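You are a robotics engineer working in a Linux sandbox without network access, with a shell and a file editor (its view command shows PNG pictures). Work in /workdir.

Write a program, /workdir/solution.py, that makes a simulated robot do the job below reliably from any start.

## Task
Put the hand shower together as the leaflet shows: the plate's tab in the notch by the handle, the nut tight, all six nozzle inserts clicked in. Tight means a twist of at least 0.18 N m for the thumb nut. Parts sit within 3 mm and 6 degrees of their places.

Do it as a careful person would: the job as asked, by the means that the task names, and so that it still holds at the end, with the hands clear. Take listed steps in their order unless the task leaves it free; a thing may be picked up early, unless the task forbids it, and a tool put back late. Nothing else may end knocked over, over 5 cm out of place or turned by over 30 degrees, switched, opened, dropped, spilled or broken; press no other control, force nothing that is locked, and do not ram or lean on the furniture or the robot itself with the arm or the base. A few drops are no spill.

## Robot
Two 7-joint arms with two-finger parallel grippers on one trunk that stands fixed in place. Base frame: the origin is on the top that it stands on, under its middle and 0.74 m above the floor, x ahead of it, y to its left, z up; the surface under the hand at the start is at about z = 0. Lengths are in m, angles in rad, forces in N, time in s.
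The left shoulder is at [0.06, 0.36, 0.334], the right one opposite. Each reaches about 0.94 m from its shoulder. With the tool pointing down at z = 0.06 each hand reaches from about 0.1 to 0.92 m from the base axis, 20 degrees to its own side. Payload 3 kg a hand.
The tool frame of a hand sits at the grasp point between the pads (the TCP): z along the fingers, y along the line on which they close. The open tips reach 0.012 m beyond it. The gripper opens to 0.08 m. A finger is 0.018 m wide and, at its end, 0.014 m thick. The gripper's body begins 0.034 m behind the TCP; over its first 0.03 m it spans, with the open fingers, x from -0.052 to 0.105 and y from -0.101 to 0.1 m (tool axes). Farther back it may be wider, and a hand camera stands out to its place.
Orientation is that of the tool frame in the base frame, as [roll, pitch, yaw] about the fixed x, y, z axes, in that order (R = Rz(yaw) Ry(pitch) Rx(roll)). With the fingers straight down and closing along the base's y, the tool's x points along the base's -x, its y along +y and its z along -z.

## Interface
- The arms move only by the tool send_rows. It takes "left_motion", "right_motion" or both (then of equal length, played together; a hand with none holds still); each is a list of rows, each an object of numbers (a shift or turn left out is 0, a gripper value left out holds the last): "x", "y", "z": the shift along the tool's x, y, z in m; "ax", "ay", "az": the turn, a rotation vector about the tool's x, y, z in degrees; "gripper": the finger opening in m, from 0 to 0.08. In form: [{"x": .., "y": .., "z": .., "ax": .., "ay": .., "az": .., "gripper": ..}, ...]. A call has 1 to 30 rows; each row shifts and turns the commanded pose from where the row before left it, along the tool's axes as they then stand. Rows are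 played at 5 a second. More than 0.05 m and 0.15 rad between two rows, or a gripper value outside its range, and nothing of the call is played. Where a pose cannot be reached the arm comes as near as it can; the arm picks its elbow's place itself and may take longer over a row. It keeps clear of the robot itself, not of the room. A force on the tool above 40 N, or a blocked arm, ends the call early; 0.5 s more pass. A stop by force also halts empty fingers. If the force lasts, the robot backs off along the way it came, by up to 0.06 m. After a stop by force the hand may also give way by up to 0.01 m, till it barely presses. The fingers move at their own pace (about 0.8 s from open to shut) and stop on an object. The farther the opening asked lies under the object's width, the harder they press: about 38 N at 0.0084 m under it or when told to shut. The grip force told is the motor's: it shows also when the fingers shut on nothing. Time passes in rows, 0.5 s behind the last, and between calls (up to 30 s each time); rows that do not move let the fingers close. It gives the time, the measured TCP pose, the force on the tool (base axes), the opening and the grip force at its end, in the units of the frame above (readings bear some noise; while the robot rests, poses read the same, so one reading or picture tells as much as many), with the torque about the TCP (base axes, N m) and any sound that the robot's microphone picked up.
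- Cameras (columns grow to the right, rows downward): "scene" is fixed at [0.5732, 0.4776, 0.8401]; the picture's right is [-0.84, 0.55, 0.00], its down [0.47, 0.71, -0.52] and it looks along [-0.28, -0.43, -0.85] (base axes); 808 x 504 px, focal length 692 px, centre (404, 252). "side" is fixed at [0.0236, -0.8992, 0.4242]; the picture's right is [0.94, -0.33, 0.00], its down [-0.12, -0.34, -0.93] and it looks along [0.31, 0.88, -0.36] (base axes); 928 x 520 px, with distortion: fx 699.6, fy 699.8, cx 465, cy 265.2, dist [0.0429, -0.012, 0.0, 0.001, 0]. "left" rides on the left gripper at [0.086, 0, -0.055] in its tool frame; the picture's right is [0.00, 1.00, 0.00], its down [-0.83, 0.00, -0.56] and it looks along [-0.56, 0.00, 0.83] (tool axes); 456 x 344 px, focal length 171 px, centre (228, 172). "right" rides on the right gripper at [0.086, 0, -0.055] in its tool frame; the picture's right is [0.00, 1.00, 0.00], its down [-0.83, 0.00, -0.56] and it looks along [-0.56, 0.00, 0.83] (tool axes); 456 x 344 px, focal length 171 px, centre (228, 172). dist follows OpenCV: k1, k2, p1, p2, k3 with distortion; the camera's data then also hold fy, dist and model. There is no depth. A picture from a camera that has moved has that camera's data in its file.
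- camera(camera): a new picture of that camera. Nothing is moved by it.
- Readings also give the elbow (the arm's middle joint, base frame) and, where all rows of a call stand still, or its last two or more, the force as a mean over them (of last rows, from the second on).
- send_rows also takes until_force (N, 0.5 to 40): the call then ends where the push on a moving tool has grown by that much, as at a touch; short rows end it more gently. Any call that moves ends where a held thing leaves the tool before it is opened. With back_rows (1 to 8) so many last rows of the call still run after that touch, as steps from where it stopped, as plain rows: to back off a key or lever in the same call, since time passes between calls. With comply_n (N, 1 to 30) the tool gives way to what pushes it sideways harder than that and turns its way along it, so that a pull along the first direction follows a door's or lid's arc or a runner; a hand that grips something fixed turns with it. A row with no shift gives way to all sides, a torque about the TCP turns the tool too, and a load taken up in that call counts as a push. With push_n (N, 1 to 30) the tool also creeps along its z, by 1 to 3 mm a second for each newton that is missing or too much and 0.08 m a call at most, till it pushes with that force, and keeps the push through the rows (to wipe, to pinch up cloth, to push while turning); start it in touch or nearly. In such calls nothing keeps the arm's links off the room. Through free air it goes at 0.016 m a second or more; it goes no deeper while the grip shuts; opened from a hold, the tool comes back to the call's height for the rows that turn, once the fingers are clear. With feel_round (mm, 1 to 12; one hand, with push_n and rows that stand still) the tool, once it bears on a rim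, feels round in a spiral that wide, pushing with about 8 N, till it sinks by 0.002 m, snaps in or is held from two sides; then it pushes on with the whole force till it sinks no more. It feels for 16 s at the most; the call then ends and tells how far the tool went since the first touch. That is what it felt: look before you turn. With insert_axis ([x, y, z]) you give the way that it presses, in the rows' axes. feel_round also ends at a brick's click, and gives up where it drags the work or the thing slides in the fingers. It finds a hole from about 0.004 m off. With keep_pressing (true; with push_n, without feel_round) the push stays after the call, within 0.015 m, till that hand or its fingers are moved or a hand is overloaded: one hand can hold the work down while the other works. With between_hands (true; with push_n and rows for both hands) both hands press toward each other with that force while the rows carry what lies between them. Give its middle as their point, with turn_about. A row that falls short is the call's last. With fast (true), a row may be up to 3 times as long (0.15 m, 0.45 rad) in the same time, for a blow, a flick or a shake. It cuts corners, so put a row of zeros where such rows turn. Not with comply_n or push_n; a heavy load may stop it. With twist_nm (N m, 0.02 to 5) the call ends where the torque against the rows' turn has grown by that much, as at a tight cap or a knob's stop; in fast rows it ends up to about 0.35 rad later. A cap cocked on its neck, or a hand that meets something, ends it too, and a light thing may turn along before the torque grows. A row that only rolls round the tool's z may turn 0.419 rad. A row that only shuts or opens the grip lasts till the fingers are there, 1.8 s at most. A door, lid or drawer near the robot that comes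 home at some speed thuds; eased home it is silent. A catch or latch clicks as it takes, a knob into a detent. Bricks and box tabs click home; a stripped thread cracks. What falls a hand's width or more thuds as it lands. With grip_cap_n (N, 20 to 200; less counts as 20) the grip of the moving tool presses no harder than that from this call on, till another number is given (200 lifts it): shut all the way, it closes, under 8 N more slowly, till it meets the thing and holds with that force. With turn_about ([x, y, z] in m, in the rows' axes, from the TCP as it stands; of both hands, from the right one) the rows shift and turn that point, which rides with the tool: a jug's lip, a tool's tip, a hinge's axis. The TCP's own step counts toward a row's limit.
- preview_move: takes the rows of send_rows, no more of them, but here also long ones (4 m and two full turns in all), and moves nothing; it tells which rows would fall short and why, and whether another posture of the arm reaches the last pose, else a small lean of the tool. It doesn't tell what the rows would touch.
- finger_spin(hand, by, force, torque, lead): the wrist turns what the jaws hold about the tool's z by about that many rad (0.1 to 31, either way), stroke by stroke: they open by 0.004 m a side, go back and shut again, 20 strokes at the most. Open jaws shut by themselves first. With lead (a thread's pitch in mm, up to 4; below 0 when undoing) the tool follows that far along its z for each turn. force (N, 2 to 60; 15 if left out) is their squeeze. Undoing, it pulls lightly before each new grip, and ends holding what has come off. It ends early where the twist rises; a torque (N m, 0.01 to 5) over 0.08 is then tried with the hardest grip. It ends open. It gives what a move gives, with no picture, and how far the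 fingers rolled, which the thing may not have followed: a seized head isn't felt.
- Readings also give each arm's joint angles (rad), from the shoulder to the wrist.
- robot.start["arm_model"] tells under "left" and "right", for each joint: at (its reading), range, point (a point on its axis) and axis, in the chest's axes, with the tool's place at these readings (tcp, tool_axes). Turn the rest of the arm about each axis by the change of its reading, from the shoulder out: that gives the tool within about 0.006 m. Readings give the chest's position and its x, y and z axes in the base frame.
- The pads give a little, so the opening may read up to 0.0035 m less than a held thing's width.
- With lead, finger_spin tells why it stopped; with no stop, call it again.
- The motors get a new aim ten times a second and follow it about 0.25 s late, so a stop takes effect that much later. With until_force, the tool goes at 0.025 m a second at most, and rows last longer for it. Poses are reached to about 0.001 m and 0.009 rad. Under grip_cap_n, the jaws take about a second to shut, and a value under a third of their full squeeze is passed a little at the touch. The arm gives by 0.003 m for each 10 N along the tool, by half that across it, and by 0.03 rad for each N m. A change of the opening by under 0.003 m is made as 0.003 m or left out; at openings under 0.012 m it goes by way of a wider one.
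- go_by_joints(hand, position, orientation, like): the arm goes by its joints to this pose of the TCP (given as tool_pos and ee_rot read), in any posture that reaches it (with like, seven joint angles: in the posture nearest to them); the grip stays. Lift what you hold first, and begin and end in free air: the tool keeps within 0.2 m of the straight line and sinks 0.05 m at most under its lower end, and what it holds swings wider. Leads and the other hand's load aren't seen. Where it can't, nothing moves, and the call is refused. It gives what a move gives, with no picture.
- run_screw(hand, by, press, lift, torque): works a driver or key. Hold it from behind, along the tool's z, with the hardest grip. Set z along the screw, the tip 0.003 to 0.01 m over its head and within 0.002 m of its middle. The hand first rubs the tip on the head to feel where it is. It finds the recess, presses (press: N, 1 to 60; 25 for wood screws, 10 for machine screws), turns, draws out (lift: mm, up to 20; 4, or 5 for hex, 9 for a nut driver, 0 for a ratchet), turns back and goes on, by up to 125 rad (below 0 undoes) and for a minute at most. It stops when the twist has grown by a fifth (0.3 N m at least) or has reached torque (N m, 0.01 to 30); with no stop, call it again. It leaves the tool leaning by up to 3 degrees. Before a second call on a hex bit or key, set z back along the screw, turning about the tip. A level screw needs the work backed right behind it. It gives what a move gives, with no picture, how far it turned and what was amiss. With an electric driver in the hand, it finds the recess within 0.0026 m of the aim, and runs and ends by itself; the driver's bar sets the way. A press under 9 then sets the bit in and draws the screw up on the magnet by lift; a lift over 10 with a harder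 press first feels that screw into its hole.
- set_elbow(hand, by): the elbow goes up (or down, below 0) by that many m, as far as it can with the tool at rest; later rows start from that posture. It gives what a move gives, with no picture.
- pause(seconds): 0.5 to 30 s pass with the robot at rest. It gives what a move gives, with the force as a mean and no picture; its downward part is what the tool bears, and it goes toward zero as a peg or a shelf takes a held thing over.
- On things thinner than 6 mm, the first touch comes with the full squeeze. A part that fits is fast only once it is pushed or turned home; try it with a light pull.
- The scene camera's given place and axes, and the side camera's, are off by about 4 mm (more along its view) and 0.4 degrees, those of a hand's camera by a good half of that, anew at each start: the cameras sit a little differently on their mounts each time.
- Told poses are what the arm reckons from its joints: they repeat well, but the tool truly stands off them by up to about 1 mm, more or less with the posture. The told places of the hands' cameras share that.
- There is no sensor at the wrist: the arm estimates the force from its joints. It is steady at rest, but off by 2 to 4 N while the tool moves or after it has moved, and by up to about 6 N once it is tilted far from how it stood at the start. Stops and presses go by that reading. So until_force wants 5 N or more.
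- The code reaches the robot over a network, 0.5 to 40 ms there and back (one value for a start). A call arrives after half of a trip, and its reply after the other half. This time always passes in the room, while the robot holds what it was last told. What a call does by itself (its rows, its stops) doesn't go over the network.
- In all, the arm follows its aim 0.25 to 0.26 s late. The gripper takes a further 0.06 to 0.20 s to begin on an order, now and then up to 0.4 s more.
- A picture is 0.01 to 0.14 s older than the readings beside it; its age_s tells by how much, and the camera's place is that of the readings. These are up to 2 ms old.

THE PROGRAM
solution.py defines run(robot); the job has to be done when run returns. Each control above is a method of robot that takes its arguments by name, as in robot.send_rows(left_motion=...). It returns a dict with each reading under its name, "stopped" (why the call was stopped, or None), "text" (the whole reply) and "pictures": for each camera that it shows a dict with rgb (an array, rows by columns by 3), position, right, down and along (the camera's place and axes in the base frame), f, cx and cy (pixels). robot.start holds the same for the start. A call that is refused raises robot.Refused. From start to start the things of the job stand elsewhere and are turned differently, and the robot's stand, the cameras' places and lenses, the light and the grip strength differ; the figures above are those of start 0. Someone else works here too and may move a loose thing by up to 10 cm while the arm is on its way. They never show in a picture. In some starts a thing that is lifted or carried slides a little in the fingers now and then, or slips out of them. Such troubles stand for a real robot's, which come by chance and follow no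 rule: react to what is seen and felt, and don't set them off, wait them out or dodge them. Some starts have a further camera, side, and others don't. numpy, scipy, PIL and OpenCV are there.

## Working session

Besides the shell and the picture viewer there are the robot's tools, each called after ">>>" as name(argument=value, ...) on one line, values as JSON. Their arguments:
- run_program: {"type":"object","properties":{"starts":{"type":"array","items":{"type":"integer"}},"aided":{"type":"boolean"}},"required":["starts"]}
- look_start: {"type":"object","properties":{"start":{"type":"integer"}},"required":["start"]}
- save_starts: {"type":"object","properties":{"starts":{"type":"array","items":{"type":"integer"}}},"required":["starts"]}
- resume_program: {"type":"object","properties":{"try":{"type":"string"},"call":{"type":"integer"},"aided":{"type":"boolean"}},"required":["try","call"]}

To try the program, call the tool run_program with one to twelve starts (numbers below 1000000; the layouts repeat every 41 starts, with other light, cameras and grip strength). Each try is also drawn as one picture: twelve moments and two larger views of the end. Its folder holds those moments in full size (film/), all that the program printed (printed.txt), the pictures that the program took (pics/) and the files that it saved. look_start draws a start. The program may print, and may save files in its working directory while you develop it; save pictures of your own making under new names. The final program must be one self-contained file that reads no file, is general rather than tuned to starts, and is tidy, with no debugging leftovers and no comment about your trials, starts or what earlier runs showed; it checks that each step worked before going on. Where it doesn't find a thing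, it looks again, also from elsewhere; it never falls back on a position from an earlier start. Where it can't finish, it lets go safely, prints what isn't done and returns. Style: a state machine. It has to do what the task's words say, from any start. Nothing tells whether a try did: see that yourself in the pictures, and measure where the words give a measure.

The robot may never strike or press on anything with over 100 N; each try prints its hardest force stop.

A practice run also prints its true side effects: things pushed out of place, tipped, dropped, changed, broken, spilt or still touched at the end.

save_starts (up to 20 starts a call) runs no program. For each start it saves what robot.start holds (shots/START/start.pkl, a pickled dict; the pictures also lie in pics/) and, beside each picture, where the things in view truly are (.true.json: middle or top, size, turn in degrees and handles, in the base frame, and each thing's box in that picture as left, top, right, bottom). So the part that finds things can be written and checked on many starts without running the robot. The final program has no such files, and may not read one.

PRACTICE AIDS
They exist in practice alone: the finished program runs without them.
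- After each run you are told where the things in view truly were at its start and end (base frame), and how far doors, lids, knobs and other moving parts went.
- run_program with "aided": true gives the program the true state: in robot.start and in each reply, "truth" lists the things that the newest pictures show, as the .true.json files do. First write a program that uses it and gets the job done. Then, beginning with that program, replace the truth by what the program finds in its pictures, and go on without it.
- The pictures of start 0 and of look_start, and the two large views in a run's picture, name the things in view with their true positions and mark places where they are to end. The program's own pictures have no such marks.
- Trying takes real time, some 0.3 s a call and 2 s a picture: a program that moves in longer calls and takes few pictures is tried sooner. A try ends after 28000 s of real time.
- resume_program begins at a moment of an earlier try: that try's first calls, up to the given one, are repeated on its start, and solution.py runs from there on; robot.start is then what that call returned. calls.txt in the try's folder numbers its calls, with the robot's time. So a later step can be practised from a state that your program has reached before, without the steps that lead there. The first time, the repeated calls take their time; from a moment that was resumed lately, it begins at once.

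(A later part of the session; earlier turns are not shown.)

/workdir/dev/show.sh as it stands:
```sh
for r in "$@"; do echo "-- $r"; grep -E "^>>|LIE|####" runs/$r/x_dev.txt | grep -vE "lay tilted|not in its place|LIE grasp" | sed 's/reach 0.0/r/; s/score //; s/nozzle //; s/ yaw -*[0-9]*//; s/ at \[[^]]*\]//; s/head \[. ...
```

```bash
cd /workdir; N=300 bash dev/show.sh 044_start17 044_start27 044_start33 | cut -c1-100 | grep -vE "fitted| 0\.[456][0-9] tilt" | head -90
```

```text
-- 044_start17
#### drop s of insert 
 LIE 50+4 slate r75 0.78 tilt 130 | true off [2 2 0] tilt 0 h 48
 LIE 54+4 slate r3 0.90 tilt 0 | true off [ 0 0 -4] tilt 0 h 249
#### drop h of insert 
 LIE 75+4 slate r3 0.90 tilt 180 | true off [ 0 -1 4] tilt 180 h 111
 LIE 79+4 slate r3 0.88 tilt 180 | true off [ 0 -1 4] tilt 180 h 251
 LIE 83+4 slate r3 0.85 tilt 60 | true off [-1 -4 -2] tilt 60 h 254
 LIE 87+4 slate r3 0.90 tilt 0 | true off [ 0 -1 -4] tilt 0 h 246
#### drop s of insert 
 LIE 110+4 slate r3 0.90 tilt 61 | true off [-2 -4 -2] tilt 60 h 128
 LIE 114+4 slate r3 0.86 tilt 60 | true off [-4 -2 -2] tilt 60 h 253
 LIE 118+4 slate r3 0.89 tilt 0 | true off [ 1 0 -4] tilt 0 h 246
#### drop w of insert 
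 LIE 134+4 slate r3 0.89 tilt 0 | true off [ 1 0 -4] tilt 0 h 414
#### drop n of insert 
 LIE 150+4 slate r3 0.89 tilt 0 | true off [ 1 0 -4] tilt 0 h 586
#### drop s of insert 
>> the insert does not click
 LIE 161+4 slate r75 0.79 tilt 89 | true off [-2 0 -1] tilt 89 h 35
 LIE 165+4 slate r3 0.84 tilt 90 | true off [ 4 -1 1] tilt 90 h 256
 LIE 169+4 slate r3 0.88 tilt 0 | true off [ 0 -1 -4] tilt 0 h 257
>> The hand shower is put together.
-- 044_start27
#### drop s of insert 
>> the insert does not click
 LIE 50+4 slate r75 0.74 tilt 88 | true off [-2 -1 0] tilt 0 h 47
 LIE 54+4 slate r3 0.88 tilt 0 | true off [ 0 -1 -4] tilt 0 h 243
#### drop h of insert 
 LIE 71+4 slate r75 0.73 tilt 180 | true off [ 2 -1 5] tilt 60 h 88
 LIE 75+4 slate r3 0.82 tilt 90 | true off [ 5 1 -1] tilt 60 h 88
 LIE 79+4 slate r3 0.85 tilt 60 | true off [ 3 -2 -2] tilt 60 h 248
 LIE 83+4 slate r3 0.89 tilt 0 | true off [ 0 0 -4] tilt 0 h 251
#### drop s of insert 
 LIE 98+4 slate r75 0.76 tilt 180 | true off [ 1 0 -1] tilt 0 h 28
 LIE 104+4 slate r3 0.89 tilt 0 | true off [ 0 -1 -4] tilt 0 h 244
#### drop w of insert 
 LIE 118+4 slate r3 0.87 tilt 0 | true off [ 1 -1 -4] tilt 0 h 89
#### drop n of insert 
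 LIE 134+4 slate r3 0.88 tilt 0 | true off [ 0 0 -4] tilt 0 h 357
 LIE 138+4 slate r3 0.89 tilt 0 | true off [ 0 0 -4] tilt 0 h 245
#### drop s of insert 
>> the insert does not click
 LIE 149+4 slate r75 0.74 tilt 62 | true off [-3 -2 -2] tilt 81 h 45
 LIE 153+4 slate r3 0.83 tilt 90 | true off [-5 0 0] tilt 90 h 241
 LIE 157+4 slate r3 0.89 tilt 0 | true off [ 0 0 -4] tilt 0 h 242
>> The hand shower is put together.
-- 044_start33
>> set_down: the thumb nut left the fingers
 LIE 43+4 thing r3 0.90 tilt 0 | true off [0 0 1] tilt 0 h 257
#### drop s of insert 
>> the insert does not click
 LIE 56+4 slate r75 0.74 tilt 0 | true off [-1 2 -5] tilt 40 h 38
 LIE 60+4 slate r3 0.83 tilt 91 | true off [-3 4 0] tilt 90 h 256
 LIE 64+4 slate r3 0.90 tilt 0 | true off [ 0 1 -4] tilt 0 h 251
#### drop h of insert 
 LIE 80+4 slate r3 0.76 tilt 62 | true off [ 3 3 -7] tilt 0 h 38
 LIE 84+4 slate r3 0.73 tilt 180 | true off [-1 0 -1] tilt 0 h 38
 LIE 89+4 slate r75 0.76 tilt 0 | true off [ 0 1 -10] tilt 0 h 39
 LIE 93+4 slate r3 0.86 tilt 0 | true off [ 0 1 -4] tilt 0 h 252
#### drop s of insert 
 LIE 107+4 slate r3 0.74 tilt 60 | true off [-2 -1 -1] tilt 90 h 51
 LIE 116+4 slate r75 0.70 tilt 60 | true off [-3 5 -3] tilt 90 h 51
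 LIE 120+4 slate r3 0.83 tilt 90 | true off [-5 0 0] tilt 90 h 254
 LIE 124+4 slate r3 0.83 tilt 91 | true off [-5 -1 0] tilt 90 h 252
 LIE 128+4 slate r3 0.84 tilt 90 | true off [-2 4 0] tilt 90 h 251
 LIE 132+4 slate r3 0.88 tilt 0 | true off [ 0 1 -4] tilt 0 h 253
#### drop w of insert 
 LIE 148+4 slate r3 0.86 tilt 60 | true off [-2 -1 -2] tilt 60 h 198
 LIE 152+4 slate r3 0.86 tilt 60 | true off [-4 1 -2] tilt 60 h 255
 LIE 156+4 slate r3 0.87 tilt 60 | true off [-4 2 -2] tilt 60 h 254
 LIE 160+4 slate r3 0.86 tilt 60 | true off [-4 2 -2] tilt 60 h 255
 LIE 164+4 slate r3 0.86 tilt 60 | true off [-4 1 -2] tilt 60 h 254
 LIE 168+4 slate r3 0.86 tilt 61 | true off [-3 2 -2] tilt 60 h 253
>> set_down_stray: the insert left the fingers
 LIE 177+4 slate r3 0.89 tilt 0 | true off [ 0 0 -4] tilt 0 h 248
#### drop n of insert 
 LIE 193+4 slate r3 0.81 tilt 61 | true off [ 1 -1 -1] tilt 60 h 605
 LIE 197+4 slate r3 0.88 tilt 61 | true off [ 0 4 -2] tilt 60 h 256
 LIE 201+4 slate r3 0.86 tilt 0 | true off [ 0 0 -4] tilt 0 h 250
>> the insert left the fingers
 LIE 217+4 slate r3 0.86 tilt 180 | true off [ 0 1 -3] tilt 0 h 550
 LIE 221+4 slate r3 0.86 tilt 0 | true off [ 0 0 -4] tilt 0 h 254
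>> The hand shower is put together.
```

```bash
cd /workdir; ls; grep -n "limit at 40" runs/044_start{27,33}/x_dev.txt | cut -c1-300; wc -l src/*.py
```

```text
__pycache__
dev
pics
runs
shots
sol_v035.py
solution.py
src
src_v023
src_v029
src_v033
src_v035
src_v037
start0
runs/044_start27/x_dev.txt:460:      note right send_rows {'until_force': 24} 1113.1 [0.2727 0.0877 0.0605] [-0.4, 2.0, 2.4] w 0.003 ['stopped in row 14 (right hand): the force on the tool passed its limit at 40 N (the readings are from after the stop); the commanded pose is now the measured one']
runs/044_start33/x_dev.txt:196:      note right send_rows {'until_force': 10} 568.3 [ 0.349  -0.5354  0.027 ] [2.6, -0.8, 1.5] w 0.0386 ['stopped in row 8 (right hand): the force on the tool passed its limit at 40 N (the readings are from after the stop); the commanded pose is now the measured one']
  321 src/a_motion.py
   31 src/b_stub.py
  353 src/b_vision.py
  155 src/c_arm.py
  771 src/d_job.py
   57 src/t_drop.py
   55 src/t_ins.py
    3 src/t_plan.py
   23 src/t_state.py
   46 src/t_stress.py
   16 src/t_tamper.py
  126 src/z_dev.py
 1957 total
```

```bash
cd /workdir; cat src/a_motion.py src/b_vision.py
```

```text
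"""Put the hand shower together with two arms and their hand cameras.

The left hand stacks the flow disc, rotor, face plate and spray ring on the body's stud and slides
the body to where both arms reach it. The right hand hands the thumb nut over and holds the handle
while the left screws the nut down, then clicks the six inserts in. Lengths are in m, angles in rad.
"""
import re
from collections import namedtuple
from contextlib import suppress
from dataclasses import dataclass, replace
from itertools import product

import cv2
import numpy as np
from scipy.ndimage import gaussian_filter, map_coordinates
from scipy.optimize import least_squares
from scipy.spatial.transform import Rotation

UP = np.array([0.0, 0.0, 1.0])


class Setback(Exception):
    """A step did not work; the state machine decides what to try next."""


class OutOfReach(Setback):
    """No clear posture of the arm does the move."""


# ------------------------------------------------------------------------------------ geometry

def turn(axis, angle):
    """Rotation matrices about the x (0), y (1) or z (2) axis, for one angle or an array of them."""
    angle = np.asarray(angle, float)
    i, j = (axis + 1) % 3, (axis + 2) % 3
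    matrix = np.zeros(angle.shape + (3, 3))
    matrix[..., axis, axis] = 1
    matrix[..., i, i] = matrix[..., j, j] = np.cos(angle)
    matrix[..., j, i], matrix[..., i, j] = np.sin(angle), -np.sin(angle)
    return matrix


def ray(angle):
    """Level unit vectors at these angles from the x axis."""
    angle = np.asarray(angle, float)
    return np.stack([np.cos(angle), np.sin(angle), np.zeros_like(angle)], -1)


def bearing(vector):
    return np.arctan2(vector[1], vector[0])


def wrap(angle):
    return (angle + np.pi) % (2 * np.pi) - np.pi


def at_height(point, z):
    return np.array([point[0], point[1], z])


def apart(a, b):
    """Level distance between two points."""
    return np.hypot(a[0] - b[0], a[1] - b[1])


def pointing_down(heading, lean=0.0):
    """Tool axes with the camera on the side of heading; a positive lean lifts the camera."""
    return turn(2, heading) @ np.diag([1.0, -1.0, -1.0]) @ turn(1, lean)


def heading_and_lean(axes):
    return bearing(axes[:, 0]), np.arcsin(axes[2, 0])


def raised(pose, height):
    return pose[0] + height * UP, pose[1]


def backed(pose, distance):
    return pose[0] - distance * pose[1][:, 2], pose[1]


def between(a, b, share):
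    """The pose that lies this share of the way from pose a to pose b."""
    swing = Rotation.from_matrix(a[1].T @ b[1]).as_rotvec()
    return a[0] + share * (b[0] - a[0]), a[1] @ Rotation.from_rotvec(share * swing).as_matrix()


def gap(a, b):
    """Distance and angle between two poses."""
    return np.linalg.norm(b[0] - a[0]), Rotation.from_matrix(a[1].T @ b[1]).magnitude()


class Box(namedtuple('Box', 'centre half axes', defaults=[np.eye(3)])):
    def distance(self, points):
        out = np.abs((points - self.centre) @ self.axes) - self.half
        return np.linalg.norm(np.maximum(out, 0), axis=-1) + np.minimum(out.max(-1), 0)


class Post(namedtuple('Post', 'centre radius foot top bore', defaults=[-1])):
    """An upright cylinder, hollow if it has a bore."""

    def distance(self, points):
        out = np.hypot(points[..., 0] - self.centre[0], points[..., 1] - self.centre[1])
        side = np.maximum(out - self.radius, self.bore - out)
        ends = np.maximum(self.foot - points[..., 2], points[..., 2] - self.top)
        return np.hypot(np.maximum(side, 0), np.maximum(ends, 0)) + np.minimum(np.maximum(side, ends), 0)


# Walls, the shelf over the table, and the robot's mast with its foot and clamp.
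FIXTURES = [
    Box((1.22, 0, 0), (0.5, 2, 2)), Box((0, 1.1, 0), (2, 0.5, 2)), Box((0, -1.4, 0), (2, 0.5, 2)),
    Box((0.95, 0, 1.14), (0.5, 2, 0.5)),
    Post((0, 0), 0.052, 0, 0.055), Post((0, 0), 0.035, 0, 0.13),
    Box((0, 0, 0.097), (0.083, 0.023, 0.011)),
    Box((-0.08, 0, 0.37), (0.02, 0.02, 0.28), turn(1, -0.32)),
]


# ---------------------------------------------------------------------------------- kinematics

JOINT_AXES = (2, 1, 2, 1, 2, 1, 2)
LINKS = np.array([[0, 0, 0], [0, 0, 0], [0.0825, 0, 0.316], [-0.0825, 0, 0.384], [0, 0, 0],
                  [-0.088, 0, 0], [0, 0, 0.207]])
JOINT_SIGNS = {'right': np.ones(7), 'left': np.array([-1.0, 1, -1, 1, -1, 1, -1])}
# Balls that cover an arm: link, place from the link's far end, radius.
BALLS = (
    [(1, (0, y, 0), 0.062) for y in (-0.07, 0.07)] + [(1, (0, 0, z), 0.062) for z in (0.1, 0.19)]
    + [(2, (-0.06, 0, -0.05), 0.06)] + [(2, (0, y, 0), 0.06) for y in (-0.05, 0.05)]
    + [(3, (0, 0, z), 0.058) for z in (-0.29, -0.21)]
    + [(4, (0, y, z), r) for y in (-0.055, 0.055) for z, r in ((-0.11, 0.045), (0, 0.055))]
    + [(5, (0, 0, z), 0.049) for z in (-0.01, 0.04)]
    + [(6, (0, 0, -0.125), 0.046), (6, (-0.056, 0, -0.122), 0.03)]
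    + [(6, (0, y, -0.066), 0.032) for y in (-0.07, -0.035, 0, 0.035, 0.07)]
    + [(6, (0, y, -0.095), 0.032) for y in (-0.07, 0.07)]
    + [(6, (0.05, 0, -0.08), 0.016), (6, (0.088, 0, -0.058), 0.019)])


def chain(shoulder, q):
    """Far ends and axes of the seven links, for postures q of shape (n, 7)."""
    end, axes, links = shoulder, np.eye(3), []
    for joint, (axis, link) in enumerate(zip(JOINT_AXES, LINKS)):
        axes = axes @ turn(axis, q[:, joint])
        end = end + axes @ link
        links.append((end, axes))
    return links


def postures(shoulder, limits, point, axes):
    """The postures that put the tool at this pose, found along a sweep of the last joint."""
    q7 = np.tile(np.arange(*limits[6], 0.02), 4)
    wrist_branch = np.repeat([1, 1, -1, -1], len(q7) // 4)
    shoulder_branch = np.repeat([1, -1, 1, -1], len(q7) // 4)
    link6 = axes @ turn(2, -q7)
    span = point - axes @ LINKS[6] - link6 @ LINKS[5] - shoulder
    upper, fore = np.linalg.norm(LINKS[2:4], axis=1)
    with np.errstate(invalid='ignore'):
        q4 = np.arccos(((span ** 2).sum(1) - upper ** 2 - fore ** 2) / (2 * upper * fore))
        q4 += np.arcsin(LINKS[2, 0] / upper) - np.arcsin(LINKS[3, 0] / fore)
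        span4 = turn(1, -q4) @ LINKS[2] + LINKS[3]
        span6 = np.einsum('nji,nj->ni', link6, span)
        q6 = np.arctan2(-span6[:, 0], span6[:, 2])
        q6 += wrist_branch * np.arccos(span4[:, 2] / np.hypot(span6[:, 0], span6[:, 2]))
        q6 = wrap(q6 - 1.5) + 1.5
        span5 = np.einsum('nij,nj->ni', turn(1, q6), span6) * np.sign(span4[:, :1])
        q5 = -np.arctan2(span5[:, 1], span5[:, 0])
        link3 = link6 @ turn(1, -q6) @ turn(2, -q5) @ turn(1, -q4)
        q2 = shoulder_branch * np.arccos(np.clip(link3[:, 2, 2], -1, 1))
        link3 = link3 * shoulder_branch[:, None, None]
        q = np.stack([np.arctan2(link3[:, 1, 2], link3[:, 0, 2]), q2,
                      np.arctan2(link3[:, 2, 1], -link3[:, 2, 0]), q4, q5, q6, q7], 1)
    return q[((q > limits[:, 0]) & (q < limits[:, 1])).all(1)]


def follow(shoulder, q, points, axes):
    """Postures near q that put the tool at the given poses, and by how much they miss them."""
    for _ in range(4):
        links = chain(shoulder, q)
        tool, tool_axes = links[-1]
        error = np.hstack([points - tool, 0.5 * np.cross(tool_axes, axes, axis=1).sum(2)])
        jacobian = np.empty((len(q), 6, 7))
        for joint, axis in enumerate(JOINT_AXES):
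            direction = links[joint][1][:, :, axis]
            jacobian[:, :3, joint] = np.cross(direction, tool - links[max(joint - 1, 0)][0])
            jacobian[:, 3:, joint] = direction
        pull = np.linalg.solve(jacobian @ jacobian.transpose(0, 2, 1) + 1e-4 * np.eye(6), error[..., None])
        q = q + (jacobian.transpose(0, 2, 1) @ pull)[..., 0]
    return q, np.linalg.norm(error, axis=1)


class Planner:
    """Chooses postures for one arm, and joint paths between them that keep clear of the room."""

    TRAVEL_FLOOR = 0.06     # between places the arm stays above all that lies on the table
    TRAVEL_GAP = 0.02
    OWN_GAP = 0.034         # the robot keeps its wrist this far from its shoulder

    def __init__(self, hand, model):
        self.shoulder = np.array(model['point'][1]) + 0.334 * UP
        self.limits = np.sort(np.array(model['range']) * JOINT_SIGNS[hand][:, None], axis=1)
        self.limits[1, 0] = -1.15           # leaning farther back, the arm folds onto itself
        self.limits[6] += (0.2, -0.2)       # at the last joint's stop the elbow would swing out
        self.base = [Post(self.shoulder, 0.09, 0, 0.06), Post(self.shoulder, 0.114, 0.055, 0.1),
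                     Post(self.shoulder, 0.058, 0, 0.38)]
        self.obstacles = []
        self.other_arm = np.empty((0, 3)), np.empty(0)
        self.opening = 0.08
        self.load_radius = 0.0
        self.random = np.random.default_rng(0)

    def tool_pose(self, q):
        point, axes = chain(self.shoulder, q[None])[-1]
        return point[0], axes[0]

    def balls(self, q, with_load=True):
        """Centres (n, balls, 3) and radii of the balls round the arm, its fingers and its load."""
        half = self.opening / 2
        balls = BALLS + [(6, (0, side * (half + out), z), radius) for side in (-1, 1)
                         for out, z, radius in ((0, 0.005, 0.005), (0.007, 0, 0.01), (0.016, -0.022, 0.012))]
        if with_load and self.load_radius > 0.02:
            balls += [(6, (self.load_radius - 0.01) * ray(a), 0.01) for a in np.arange(8) * np.pi / 4]
        links = chain(self.shoulder, q)
        centres = np.stack([links[k][0] + links[k][1] @ np.array(place) for k, place, _ in balls], 1)
        return centres, np.array([radius for _, _, radius in balls])

    def clearance(self, q, with_load=True):
        """For each posture, the least gap to an obstacle and the height of its lowest point."""
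        centres, radii = self.balls(q, with_load)
        gaps = np.min([obstacle.distance(centres) for obstacle in self.obstacles], axis=0)
        outer = [k for k, ball in enumerate(BALLS) if ball[0] >= 4][0]
        own = [post.distance(centres[:, outer:]) for post in self.base]
        own += [np.linalg.norm(centres[:, outer:] - centres[:, [k]], axis=2) - radii[k] - self.OWN_GAP for k in range(3)]
        gaps[:, outer:] = np.min([gaps[:, outer:], *own], axis=0)
        for centre, radius in zip(*self.other_arm):
            gaps = np.minimum(gaps, np.linalg.norm(centres - centre, axis=2) - radius - 0.018)
        return (gaps - radii).min(1), (centres[..., 2] - radii).min(1)

    def slack(self, q):
        """How far each joint is from its nearer stop."""
        return np.minimum(q - self.limits[:, 0], self.limits[:, 1] - q)

    def strain(self, q):
        return (0.04 / np.maximum(self.slack(q), 0.005)).sum(1) + 0.3 * q[:, 2] ** 2

    def rank(self, routes, q_now):
        """{route number: (cost, first posture)} for the routes that the arm can follow.

        A route is a list of tool poses, joined by straight moves; all have equally many.
        """
        numbers, entries = [], []
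        for number, route in enumerate(routes):
            q = postures(self.shoulder, self.limits, *route[0])
            q = q[(np.abs(q[:, 0]) < 2.4) & (np.abs(q[:, 2]) < 2.0)]
            for family in (q[np.abs(q[:, 4]) < 1.5], q[np.abs(q[:, 4]) >= 1.5]):
                cost = self.strain(family) + 0.3 * np.abs(family - q_now).max(1, initial=0)
                best = family[np.argsort(cost)[[k * k for k in range(16) if k * k < len(cost)]]]
                numbers += [number] * len(best)
                entries += list(best)
        if not entries:
            return {}
        numbers, entries = np.array(numbers), np.array(entries)
        q, strain = entries, self.strain(entries)
        room, height = self.clearance(q)
        good = height > self.TRAVEL_FLOOR
        for leg in range(1, len(routes[0])):
            for share in (1 / 3, 2 / 3, 1):
                poses = [between(route[leg - 1], route[leg], share) for route in routes]
                q, miss = follow(self.shoulder, q, *(np.array(part)[numbers] for part in zip(*poses)))
                gaps, height = self.clearance(q, with_load=False)
                good &= (miss < 0.002) & (height > 0.001) & (self.slack(q).min(1) > 0.04)
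                room, strain = np.minimum(room, gaps), np.maximum(strain, self.strain(q))
        good &= room > 0.001
        cost = strain + 0.3 * np.abs(entries - q_now).max(1) + 2 * np.maximum(1 - room / 0.035, 0) ** 2
        ranked = {}
        for k in np.argsort(cost):
            if good[k]:
                ranked.setdefault(numbers[k], (cost[k], entries[k]))
        return ranked

    def path(self, start, goal):
        """Postures from start to goal with clear straight joint moves between them."""
        ends = np.array([start, goal])
        end_room, end_height = self.clearance(ends)
        most_rise = max(-0.5, *(self.tool_pose(end)[1][2, 2] + 0.2 for end in ends))    # of the fingers' direction

        def clear(a, b):
            q = np.linspace(a, b, 2 + int(np.abs(b - a).max() / 0.04))
            away = 0.03 * np.abs(q[:, None] - ends).max(2) - 0.004
            room, height = self.clearance(q)
            return ((room > np.minimum((end_room + away).min(1), self.TRAVEL_GAP))
                    & (height > np.minimum((end_height + away).min(1), self.TRAVEL_FLOOR))
                    & (chain(self.shoulder, q)[-1][1][:, 2, 2] < most_rise)).all()

        if clear(start, goal):
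            return [start, goal]
        trees = [[[start]], [[goal]]]
        for attempt in range(1500):
            grown, other = trees[attempt % 2], trees[1 - attempt % 2]
            aim = start + self.random.uniform(-0.2, 1.2) * (goal - start) + self.random.normal(0, 0.45, 7)
            aim = np.clip(aim, self.limits[:, 0] + 0.06, self.limits[:, 1] - 0.06)
            branch = min(grown, key=lambda b: np.abs(b[-1] - aim).sum())
            tip = branch[-1] + (aim - branch[-1]) * min(1, 0.5 / np.abs(aim - branch[-1]).max())
            if clear(branch[-1], tip):
                grown.append(branch + [tip])
                nearest = min(other, key=lambda b: np.abs(b[-1] - tip).sum())
                if clear(tip, nearest[-1]):
                    way = branch + [tip] + nearest[::-1]
                    return self.shorten(way[::-1] if attempt % 2 else way, clear)
        raise OutOfReach('no clear path')

    def shorten(self, way, clear):
        """Leave out the corners of a path, or pull them in, as far as it stays clear."""
        for share in (1, 0.5, 1, 0.5, 0.25, 1, 0.25):
            k = 1
            while k < len(way) - 1:
                corner = way[k] + share * ((way[k - 1] + way[k + 1]) / 2 - way[k])
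                if clear(way[k - 1], corner) and clear(corner, way[k + 1]):
                    way[k:k + 1] = [] if share == 1 else [corner]
                    k -= share == 1
                k += 1
        return way


# --------------------------------------------------------------------------------------- parts
< truncated lines 325-412 >
...08))])
INSERT = Part(
    'nozzle insert', 0.01, 0.017, 0.0185, 0.021, 0.042, 0.032, 'slate',
    rims((0.0096, 0.004), (0.0096, -0.004), (0.0056, -0.012)),
    Shape([Mark('grey', circle(0.003, 0.017)), Mark('grey', circle(0.007, 0.015)), Mark('warm', circle(0.017, 0.01))],
          [Edge(BLUE, (0.0098, 0.017), (0.0098, 0.009))]),
    [Mark('spot', circle(0.008, 0.016))], (0, 60, 90, 180))
INSERT_FOOT = 0.006     # as the inserts stand in their board
# On the plate, the nut has no look of its own; only the rim of its top shows.
NUT_ON_PLATE = replace(NUT, rims=rims((0.016, 0.004), (0.012, -0.0055)), rests=(0, 15, 30), by_rim=1.0)


def blob(part):
    """A loose description of a part, however it lies on the table."""
    core = np.concatenate([circle(share * part.radius, 0.01) for share in ((0.85,) if part is RING else (0.3, 0.7))])
    return Shape([Mark(part.look, core), Mark(f'not {part.look}', circle(part.radius + 0.013, 0.008))], [])


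def posts(part, foot):
    """Cylinders that enclose an upright part."""
    steps = [(part.radius, 0.01), (part.width / 2, part.height)] if part is PLATE else [(part.radius, part.height)]
    return [Post(foot, radius, 0, foot[2] + height) for radius, height in steps]


def leaflet_box(foot):
    """The leaning leaflet and the space behind it; till it is found, all that it might take up."""
    point, yaw = foot or Place(np.array([0.41, -0.12, 0]), 0.0)
    axes = turn(2, yaw) @ turn(1, 0.484)
    return Box(point + axes @ (0.1, 0, 0.15), (0.1, 0.21 if foot else 0.42, 0.152), axes)


# -------------------------------------------------------------------------------------- vision

CAMERA = np.array([0.086, 0, -0.055])       # in the tool frame
FINGER_ROW, PLATE_ROW = 208, 120            # the fingers, or a held plate, hide the picture from here down
GOOD_MATCH = 0.55


def ramp(values, none, full):
    return np.clip((values - none) / (full - none), 0, 1)


def grid(centre, reach, step):
    """Level points up to reach from the centre."""
    steps = np.arange(-reach, reach + step / 2, step)
    offsets = np.stack(np.meshgrid(steps, steps, [0]), -1).reshape(-1, 3)
    return centre + offsets[np.linalg.norm(offsets, axis=1) < reach + step / 2]


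class View:
    """A hand camera's picture, with its colours taken relative to the table's."""

    def __init__(self, picture, mount, load=None):
        self.picture, self.mount = picture, mount
        self.last_row = PLATE_ROW if load is PLATE else FINGER_ROW
        rgb = picture['rgb'].astype(np.float32) + 6
        red, green, blue = np.log(cv2.GaussianBlur(rgb, (0, 0), 0.8)).transpose(2, 0, 1)
        tints = np.stack([(red + green + blue) / 3, green - (red + blue) / 2, blue - red], -1)
        greenest = np.percentile(tints[:FINGER_ROW, :, 1], 90)
        table = np.median(tints[np.abs(tints[..., 1] - greenest) < 0.05], axis=0)
        self.light, greener, bluer = (tints - table).transpose(2, 0, 1)
        neutral = table - (0, 0.135, 0.07)
        self.rgb = rgb / np.exp(neutral @ [[1, 1, 1], [-1 / 3, 2 / 3, -1 / 3], [-1 / 2, 0, 1 / 2]])
        untinted = ramp(np.abs(bluer), 0.45, 0.25)
        plain = ramp(greener, -0.04, -0.09)
        darker = cv2.morphologyEx(self.light, cv2.MORPH_BLACKHAT, np.ones((41, 41)))
        warm, thing = ramp(bluer, -0.2, -0.4), plain * untinted
        cool = np.maximum(ramp(bluer, -0.06, -0.03), cv2.dilate(warm, np.ones((5, 5))))     # wood tints what is next to it
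        self.looks = {'table': (1 - plain) * untinted, 'spot': ramp(darker, 0.1, 0.25), 'thing': thing,
                      'blue': ramp(bluer, 0.2, 0.5), 'warm': warm, 'orange': ramp(bluer, -0.5, -0.9),
                      'white': thing * ramp(self.light, 0.05, 0.3), 'grey': thing * ramp(self.light, -0.4, -0.2),
                      'slate': thing * cool * ramp(self.light, 0.5, 0.3),
                      'dark': ramp(greener, -0.02, -0.07) * ramp(self.light, 0.35, 0.1)}
        self.looks.update({f'not {name}': 1 - look for name, look in self.looks.items()})

    def project(self, points, mount=None):
        """Pixel columns and rows of points in the base frame."""
        picture, mount = self.picture, self.mount if mount is None else mount
        told_axes = np.array([picture['right'], picture['down'], picture['along']]).T
        seen = ((points - picture['position']) @ told_axes - mount[:3]) @ Rotation.from_rotvec(mount[3:]).as_matrix()
        centre = np.array([picture['cx'], picture['cy']]) - 0.5
        return centre + picture['f'] * seen[..., :2] / np.maximum(seen[..., 2:], 1e-3)

    def shows(self, pixels):
        return ((pixels > 0) & (pixels < (self.rgb.shape[1] - 1, self.last_row))).all(-1)

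    def share(self, look, pixels, unseen=0.4):
        """The share of these pixels that has this look."""
        shown = self.shows(pixels)
        columns, rows = np.moveaxis(np.where(shown[..., None], pixels + 0.5, 0).astype(int), -1, 0)
        return np.where(shown, self.looks[look][rows, columns], unseen).mean(-1)

    def match(self, marks, points, yaws=0.0, unseen=0.4):
        """How well each mark is met (0 to 1) by a thing at these points and yaws."""
        axes = turn(2, -np.asarray(yaws))
        return np.array([self.share(look, self.project(points[..., None, :] + spots @ axes), unseen) for look, spots in marks])

    def fill(self, look, rims):
        """How well a thing with these rims fills a patch of this look (0 to 1), and leaves none of it over."""
        pixels, outward = self.project(rims), circle(1, 0, count=12)[:, :2]
        outermost = np.take_along_axis(pixels, (outward @ np.swapaxes(pixels, -1, -2)).argmax(-1)[..., None], -2)
        return 0.55 * self.share(look, pixels) + 0.45 * self.share(f'not {look}', outermost + 1.3 * outward)

    def light_at(self, pixels):
        return map_coordinates(self.light, np.moveaxis(pixels, -1, 0)[::-1], order=1, mode='nearest')

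    def contrast(self, rim):
        """How much of a rim runs along a step in brightness (0 to 1)."""
        pixels = self.project(rim)
        outward = pixels - pixels.mean(-2, keepdims=True)
        outward *= 1.5 / np.maximum(np.linalg.norm(outward, axis=-1, keepdims=True), 1e-3)
        return ramp(np.abs(self.light_at(pixels + outward) - self.light_at(pixels - outward)), 0.02, 0.12).mean(-1)

    def pit(self, point):
        """By how much a face is darker at this point than anywhere round about, as it is at a hole."""
        middle, about = (self.light_at(self.project(circle(radius, 0, point))) for radius in (0.002, 0.009))
        return about.min() - np.median(middle)

    def find(self, shape, points, most=1, yaw=None):
        """(score, place) for the best matches among these points. A known yaw stands in for unseen pointers."""
        scores, found = self.match(shape.marks, points), []
        merit = scores.min(0) + scores.mean(0)
        swings, unseen = (np.arange(-180, 180), 0.4) if yaw is None else (np.arange(-25, 26), 0.9)
        for _ in range(most + 2):
            best = np.argmax(merit)
            if merit[best] < 2 * GOOD_MATCH:
                break
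            merit[np.linalg.norm(points - points[best], axis=1) < 0.025] = 0
            place = self.refine([edge for edge in shape.edges if not edge.centre.any()], Place(points[best], yaw or 0.0))
            if place and shape.pointers:
                yaws = (yaw or 0.0) + np.radians(swings)
                pointing = gaussian_filter(self.match(shape.pointers, place.point, yaws, unseen).mean(0), 2)
                place = self.refine(shape.edges, Place(place.point, yaws[np.argmax(pointing - 1e-4 * np.abs(swings))]))
            if place:
                score = min([*self.match(shape.marks, *place), *self.match(shape.pointers, *place, unseen)])
                found.append((score, place))
        return sorted([match for match in found if match[0] > GOOD_MATCH], key=lambda match: -match[0])[:most]

    def outline(self, edges, place, window):
        """Trace edges to a fraction of a pixel, up to window pixels from where place puts them.

        Gives their points in the thing's frame, the pixels at which they show, and the normals there.
        """
        point, axes = place.point, turn(2, place.yaw)
        steps = np.arange(-window - 2, window + 2.01, 0.1)
        traces = []
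        for colour, far, near, centre in edges:
            outward = circle(1, 0, count=int(np.clip(far[0] * 3000, 16, 96)))
            facing = outward @ ((self.picture['position'] - point) @ axes - centre) > far[0]
            radius, z = np.where(facing[:, None], near or far, far).T[:, :, None]
            rim = centre + radius * outward + z * UP
            pixels = self.project(point + rim @ axes.T)
            along = self.project(point + (rim + 1e-4 * np.cross(UP, outward)) @ axes.T) - pixels
            normals = along[:, ::-1] * (-1, 1) / np.linalg.norm(along, axis=1, keepdims=True)
            lines = pixels[:, None] + steps[:, None] * normals[:, None]
            profiles = map_coordinates(self.rgb @ colour, lines.T[::-1], order=1, mode='nearest').T
            fall = -10 * gaussian_filter(profiles, (0.7, 7), order=(0, 1), mode=('wrap', 'nearest'))[:, 20:-20]
            best = fall.argmax(1)
            sharp = (fall.max(1) > 0.06) & (best > 0) & (best < fall.shape[1] - 1) & self.shows(pixels)
            traces.append((rim[sharp], (pixels + steps[20 + best, None] * normals)[sharp], normals[sharp]))
        return [np.concatenate(part) for part in zip(*traces)]

    def misses(self, outline, place, mount=None):
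        """By how many pixels a thing at this place misses a traced outline."""
        rim, pixels, normals = outline
        return ((self.project(place.point + rim @ turn(2, -place.yaw), mount) - pixels) * normals).sum(1)

    def refine(self, edges, place):
        """The place that fits these edges best, or None where too little of them shows."""
        scale = self.picture['f'] / np.linalg.norm(place.point - self.picture['position'])
        for window in (max(3, 0.008 * scale), 3, 2.5) if edges else ():
            outline, start = self.outline(edges, place, window), place
            if len(outline[0]) < 12:
                return None
            change = least_squares(lambda x: np.append(self.misses(outline, nudged(start, x)), 0.1 * x),
                                   np.zeros(3), loss='soft_l1', f_scale=0.15 * window).x
            place = nudged(start, change)
        return place


def nudged(place, change):
    """A place shifted by so many mm along x and y, and turned by so many degrees."""
    return Place(place.point + (change[0] / 1000, change[1] / 1000, 0), place.yaw + np.radians(change[2]))


def sight(view, shape, guess, reach):
    """The place of a thing that is up to reach from where it is thought to be, or None."""
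    found = view.find(shape, grid(guess.point, reach, 0.002), yaw=guess.yaw)
    return found[0][1] if found else None


def scan(views, shape, foot=0.0, most=1, keep_off=()):
    """The places of such things anywhere in these views, the clearest first."""
    found = []
    for view in views:
        points = grid(at_height(view.picture['position'], foot), 0.33, 0.003)
        for obstacle in keep_off:
            points = points[obstacle.distance(points) > 0.006]
        found += view.find(shape, points, most)
    places = []
    for _, place in sorted(found, key=lambda match: -match[0]):
        if all(apart(place.point, other.point) > 0.025 for other in places):
            places.append(place)
    return places[:most]


def how_it_lies(views, part, near, reach, solids, keep_off):
    """How a dropped part lies up to reach from a point, such that it fills its outline in all views
    and rests on the table or the solids. Many guesses are drawn, and new ones ever closer round the best.
    """
    random = np.random.default_rng(0)
    rests = np.radians(part.rests)
    steepest = rests[-1]
    guesses = random.uniform((-reach, -reach, 0, 0, -np.pi), (reach, reach, 0.065, steepest, np.pi), (30000, 5))
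    for spread in np.geomspace(1, 0.03, 20):
        middles, tilts, yaws = at_height(near, 0) + guesses[:, :3], np.clip(guesses[:, 3], 0, steepest), guesses[:, 4]
        rims = middles[:, None] + part.rims @ (turn(1, -tilts) @ turn(2, -yaws))
        gaps = np.min([rims[..., 2], *(solid.distance(rims) for solid in solids)], axis=(0, 2))
        scores = (1 - part.by_rim) * np.mean([view.fill(part.look, rims) for view in views], axis=0)
        scores += part.by_rim and part.by_rim * np.mean([view.contrast(rims[:, :16]) for view in views], axis=0)
        scores -= 30 * np.maximum(np.abs(gaps - 0.0003) - 0.0007, 0)
        scores -= np.minimum(0.2 * np.abs(tilts[:, None] - rests).min(1), 0.035)
        scores -= sum(obstacle.distance(middles) < 0 for obstacle in keep_off)
        order = np.argsort(-scores)
        kinds = np.round(4 * tilts[order] / steepest)
        guesses = np.repeat(guesses[np.concatenate([order[kinds == kind][:40] for kind in range(5)])], 15, axis=0)
        guesses += spread * random.normal(0, (0.005, 0.005, 0.005, 0.4, 0.4), guesses.shape)
    return Lie(*(values[order[0]] for values in (scores, middles, rims[..., 2].min(1), tilts, yaws)))


def find_board(inserts):
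    """The board in which these inserts stand in two rows."""
    centre, (along, across), angle = cv2.minAreaRect(np.float32([place.point[:2] for place in inserts]))
    return Box(at_height(centre, 0), (0.082, 0.046, 0.014), turn(2, np.radians(angle + 90 * (along < across))))


def find_leaflet(views):
    """The middle of the leaflet's foot, which faces the robot from the far side of the table."""
    x, y, yaws = np.mgrid[0.38:0.62:0.008, -0.45:0.25:0.012, -0.3:0.31:0.05].reshape(3, -1)
    points = np.stack([x, y, 0 * x], 1)
    scores = sum(view.match(LEAFLET_MARKS, points, yaws) - 0.4 for view in views)
    best = np.argmax(scores[:2].sum(0) + 0.3 * scores[2:].sum(0))
    return Place(points[best], yaws[best]) if scores[:2, best].min() > 0.4 else None


def fit_mount(views, shape, places):
    """How the camera sits off its told place, from views of one thing; and that thing's place."""
    usual, start = np.array([0.0023, 0.0023, 0.005, 0.0044, 0.0044, 0.0044]), places[0]
    guess = np.append(views[-1].mount / usual, np.zeros(3))

    def misses(x):
        return np.concatenate([0.5 * x[:6]] + [view.misses(outline, nudged(start, x[6:]), usual * x[:6])
                                               for view, outline in zip(views, outlines)])

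    for window in (4, 2, 1.5):
        outlines = [view.outline(shape.edges, place, window) for view, place in zip(views, places)]
        guess = least_squares(misses, guess, loss='soft_l1', f_scale=0.3).x
        places = [nudged(start, guess[6:])] * len(views)
        for view in views:
            view.mount = usual * guess[:6]
    if np.median(np.abs(misses(guess))) > 0.5:
        raise Setback('the views do not agree')
    return usual * guess[:6], places[0]
```

```bash
cd /workdir; sed -n 1,95p src/b_vision.py; cat src/c_arm.py
```

```text
# --------------------------------------------------------------------------------------- parts

Place = namedtuple('Place', 'point yaw')    # the middle of a thing's foot, and where it points
# How a dropped part lies: its middle, the height of its lowest point, its tilt and which way that goes.
Lie = namedtuple('Lie', 'score middle floor tilt yaw')
# Points of a thing, or of its surroundings, that all have one look.
Mark = namedtuple('Mark', 'look points')
# A round outline with more of a colour inside than outside. Its radius and height are given for
# the side away from the camera, and for the side toward it if they differ there.
Edge = namedtuple('Edge', 'colour far near centre', defaults=[None, np.zeros(3)])
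# Marks are the same all round, and the first lies on the thing itself; pointers tell its yaw.
Shape = namedtuple('Shape', 'marks edges pointers', defaults=[()])

LIGHT, PLAIN, BLUE = np.array([[0.7, 0.7, 0.7], [3.7, -7.4, 3.7], [-1.4, 0, 1.4]])


@dataclass(eq=False)
class Part:
    name: str
    radius: float
    height: float
    width: float    # between the fingers
    hold: float     # height of the grasp point over the part's foot
    entry: float    # height of the foot where the part first meets the head
    seat: float     # height of the foot once the part is fitted
    look: str
    rims: np.ndarray    # points on its outline, from where the fingers take it if it has been dropped
    shape: Shape
    fitted: list = None     # its marks once it is fitted, where the shape's first won't do
    rests: tuple = (0, 90)  # the tilts, in degrees, at which it tends to lie and which its outline tells apart
    by_rim: float = 0.0     # how far it is told by the contrast along its first rim, rather than by its look


def circle(radius, z, centre=0.0, count=24):
    return centre + radius * ray(np.arange(count) * 2 * np.pi / count) + z * UP


def rims(*circles):
    return np.concatenate([circle(radius, z, count=16) for radius, z in circles])


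def plate_shape(top, empty_holes, *pointers):
    """The face plate with its top at this height, and inserts in all but the empty holes."""
    holes = HOLE_CIRCLE * ray(HOLE_ANGLES)
    edges = [Edge(-LIGHT, (0.006, top), centre=hole) if number in empty_holes
             else Edge(-LIGHT, (0.01, top + 0.009), (0.01, top), hole) for number, hole in enumerate(holes)]
    return Shape([Mark('white', circle(0.052, top)), Mark('table', circle(0.064, top - 0.003))],
                 [Edge(LIGHT, (0.0558, top), (0.0558, top - 0.002)), *edges],
                 [Mark('spot', circle(0.002, top, holes[:, None], 4).reshape(-1, 3)),
                  Mark('white', HOLE_CIRCLE * ray(HOLE_ANGLES + np.pi / 6) + top * UP),
                  Mark('dark', circle(0.002, top, 0.058 * ray(0), 6)), *pointers])


HOLE_ANGLES = np.radians([30, 90, 150, 210, 270, 330])
HOLE_CIRCLE = 0.038
HANDLE_WIDTH = 0.026
HANDLE = Mark('not table', np.linspace((0.07, 0, 0.024), (0.12, 0, 0.024), 12))
STUD = Mark('warm', circle(0.0015, 0.056))
BODY_SHAPE = Shape([Mark('not table', circle(0.051, 0.035)), Mark('table', circle(0.062, 0.035)),
                    Mark('warm', np.linspace((0, 0, 0.035), (0, 0, 0.056), 4)), Mark('not warm', circle(0.04, 0.0125))],
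                   [Edge(PLAIN, (0.0563, 0.034)), Edge(-LIGHT, (0.0043, 0.0125), centre=0.042 * ray(0))],
                   [HANDLE])
LEAFLET_MARKS = [Mark('not table', np.linspace((0.01, -0.2, 0.02), (0.01, 0.2, 0.02), 21)),
                 Mark('table', np.linspace((-0.012, -0.2, 0), (-0.012, 0.2, 0), 21))] + [
    Mark(look, np.linspace((0.005, side * y, 0.01), (0.03, side * y, 0.057), 4))
    for side in (-1, 1) for look, y in (('not table', 0.198), ('table', 0.222))]

DISC = Part(
    'flow disc', 0.027, 0.009, 0.053, 0.0143, 0.057, 0.012, 'blue', rims((0.0265, 0.004), (0.0265, -0.004)),
    Shape([Mark('blue', circle(0.0245, 0.009)), Mark('blue', circle(0.012, 0.009)), Mark('table', circle(0.034, 0.005))],
          [Edge(BLUE + 0.5 * LIGHT, (0.027, 0.008))]))
ROTOR = Part(
    'rotor', 0.014, 0.012, 0.027, 0.0143, 0.057, 0.021, 'orange', rims((0.0134, 0.0055), (0.0134, -0.0055)),
    Shape([Mark('orange', circle(0.0105, 0.012)), Mark('table', circle(0.022, 0.006))],
          [Edge(-BLUE, (0.0138, 0.012), (0.0138, 0.001))]))
PLATE = Part(
    'face plate', 0.058, 0.019, 0.028, 0.0235, 0.057, 0.030, 'white',
    rims((0.055, -0.006), (0.024, -0.006), (0.012, 0.003), (0.03, -0.016)),
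    plate_shape(0.01, range(6)), plate_shape(0.01, range(6)).pointers, (0, 22, 40), 0.5)
RING = Part(
    'spray ring', 0.0203, 0.008, 0.040, 0.0143, 0.057, 0.040, 'dark', rims((0.0195, 0.0035), (0.0195, -0.0035)),
    Shape([Mark('dark', circle(0.0175, 0.006)), Mark('table', circle(0.006, 0.004)), Mark('table', circle(0.028, 0.004))],
          [Edge(PLAIN, (0.0203, 0.008), (0.0203, 0)), Edge(-PLAIN, (0.0148, 0), (0.0148, 0.008))]),
    [Mark('dark', circle(0.0175, 0.006)), Mark('not dark', circle(0.0115, 0.009))])
NUT = Part(
    'thumb nut', 0.017, 0.012, 0.033, 0.0143, 0.058, 0.049, 'thing', rims((0.0172, 0.0045), (0.008, -0.0055)),
    Shape([Mark('grey', circle(0.007, 0.012)), Mark('grey', circle(0.012, 0.012)), Mark('table', circle(0.024, 0.008))],
          [Edge(LIGHT + 0.5 * PLAIN, (0.0151, 0.0115), (0.0166, 0.009))]),
    [Mark('not warm', circle(0.002, 0.008))])
INSERT = Part(
    'nozzle insert', 0.01, 0.017, 0.0185, 0.021, 0.042, 0.032, 'slate',
    rims((0.0096, 0.004), (0.0096, -0.004), (0.0056, -0.012)),
    Shape([Mark('grey', circle(0.003, 0.017)), Mark('grey', circle(0.007, 0.015)), Mark('warm', circle(0.017, 0.01))],


# ---------------------------------------------------------------------------------------- arms


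def clear_of(pose):
    """The point in free air from which the tool comes down to this pose."""
    point = backed(pose, min(0.075, (0.09 - pose[0][2]) / -pose[1][2, 2]))[0]
    return at_height(point, max(point[2], 0.083))


class Arm:
    """One arm with its gripper and camera. Both arms share the newest readings."""

    def __init__(self, robot, hand, readings):
        self.robot, self.hand, self.readings = robot, hand, readings
        self.planner = Planner(hand, robot.start['arm_model'][hand])
        self.mount = np.zeros(6)    # how the camera sits off its told place
        self.load = None            # the part between the fingers
        self.entry_lean = 0.0       # how the hand leant before it came down to its work
        self.clicked = False        # whether the last sound was a catch snapping in

    @property
    def pose(self):
        axes = Rotation.from_euler('xyz', self.readings[f'{self.hand}_ee_rot']).as_matrix()
        return np.array(self.readings[f'{self.hand}_tool_pos']), axes

    @property
    def q(self):
        return np.array(self.readings[f'{self.hand}_joint angles']) * JOINT_SIGNS[self.hand]

    @property
    def width(self):
        return self.readings[f'{self.hand}_width']

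    @property
    def gripping(self):
        return self.readings[f'{self.hand}_finger_force'] > 5

    @property
    def is_down(self):
        return self.pose[0][2] < 0.08

    def call(self, control, **arguments):
        """Use a control of the robot, and notice if the load has left the fingers meanwhile."""
        try:
            reply = getattr(self.robot, control)(**arguments)
        except self.robot.Refused as refusal:
            raise OutOfReach(str(refusal)) from refusal
        self.readings.update(reply)
        for sound in re.findall('snap|pop', ' '.join(re.findall('heard:.*', reply['text']))):
            self.clicked = sound == 'snap'
        if self.load and self.width < self.load.width - 0.006:
            lost, self.load = self.load, None
            raise Setback(f'the {lost.name} left the fingers')
        return reply

    def play(self, rows, **options):
        for first in range(0, len(rows), 30):
            reply = self.call('send_rows', **{f'{self.hand}_motion': rows[first:first + 30]}, **options)
            if reply['stopped']:
                break
        return reply

    def rows_to(self, poses, step=0.03):
        rows, here = [], self.pose
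        for pose in poses:
            start, (distance, angle) = here, gap(here, pose)
            count = int(max(distance / step, angle / 0.12)) + 1
            for k in range(count):
                there = between(start, pose, (k + 1) / count)
                shift = (there[0] - here[0]) @ here[1]
                swing = Rotation.from_matrix(here[1].T @ there[1]).as_rotvec(degrees=True)
                rows.append(dict(zip(('x', 'y', 'z', 'ax', 'ay', 'az'), map(float, [*shift, *swing]))))
                here = there
        return rows

    def reaches(self, poses):
        """Whether the robot itself finds these straight moves in reach."""
        reply = self.robot.preview_move(**{f'{self.hand}_motion': self.rows_to(poses, 0.05)[:30]})
        return 'every row is in reach' in reply['text']

    def move(self, pose, within=0.002, by_way_of=()):
        """Go straight through free air, and correct what is left of the way."""
        for way in ([*by_way_of, pose], [pose], [pose]):
            reply = self.play(self.rows_to(way))
            if reply['stopped']:
                raise Setback(reply['stopped'])
            distance, angle = gap(self.pose, pose)
            if distance < within and angle < 0.02:
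                return
        if distance > 0.003 or angle > 0.04:
            raise OutOfReach(f'the {self.hand} arm fell short')

    def feel(self, pose, force=10, step=0.004):
        """Go straight and slowly till the tool is there or meets something; true if it met."""
        return bool(self.play(self.rows_to([pose], step), until_force=force)['stopped'])

    def press(self, force):
        """Push on along the tool, slowly, till the push has grown by this much."""
        self.play([{'z': 0.001}] * 18, until_force=force)

    def travel(self, pose, q):
        """Go to a pose in posture q along a path that is clear of the room."""
        way = self.planner.path(self.q, q)
        stops = [posture for a, b in zip(way, way[1:])
                 for posture in np.linspace(a, b, 2 + int(np.abs(b - a).max() / 1.2))[1:]]
        halvings = 0
        while stops:
            point, axes = pose if len(stops) == 1 else self.planner.tool_pose(stops[0])
            try:
                reply = self.call('go_by_joints', hand=self.hand, position=point.tolist(),
                                  orientation=Rotation.from_matrix(axes).as_euler('xyz').tolist(),
                                  like=(stops[0] * JOINT_SIGNS[self.hand]).tolist())
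            except OutOfReach:
                halvings += 1
                if halvings > 6:
                    raise
                stops.insert(0, (self.q + stops[0]) / 2)
                continue
            if reply['stopped']:
                raise Setback(reply['stopped'])
            stops.pop(0)
        self.entry_lean = heading_and_lean(pose[1])[1]

    def draw_back(self):
        """Bring the hand into free air. It keeps its load, but nothing else that it grips."""
        if self.gripping and not self.load:
            self.open(self.width + 0.01)
        if self.is_down:
            clear = clear_of(self.pose), pointing_down(heading_and_lean(self.pose[1])[0], self.entry_lean)
            self.move(clear, 0.005, by_way_of=[backed(self.pose, 0.4 * gap(self.pose, clear)[0])])

    def lift(self):
        """Bring the load into free air, slowly at first so that it doesn't tilt against its holder."""
        self.play(self.rows_to([backed(self.pose, 0.012)], 0.002))
        self.draw_back()

    def let_go(self):
        self.load = None
        self.draw_back()

    def open(self, opening):
        self.load = None
        if abs(self.width - opening) > 0.002:
            self.play([{'gripper': min(opening, 0.08)}])

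    def shut(self, width, force=40):
        """Grip a thing of this width; true if the fingers have stopped on it."""
        self.play([{'gripper': 0.0}], grip_cap_n=force)
        return abs(self.width - width) < 0.003

    def look(self):
        picture = self.robot.camera(camera=self.hand)['pictures'][self.hand]
        return View(picture, self.mount, self.load)
```

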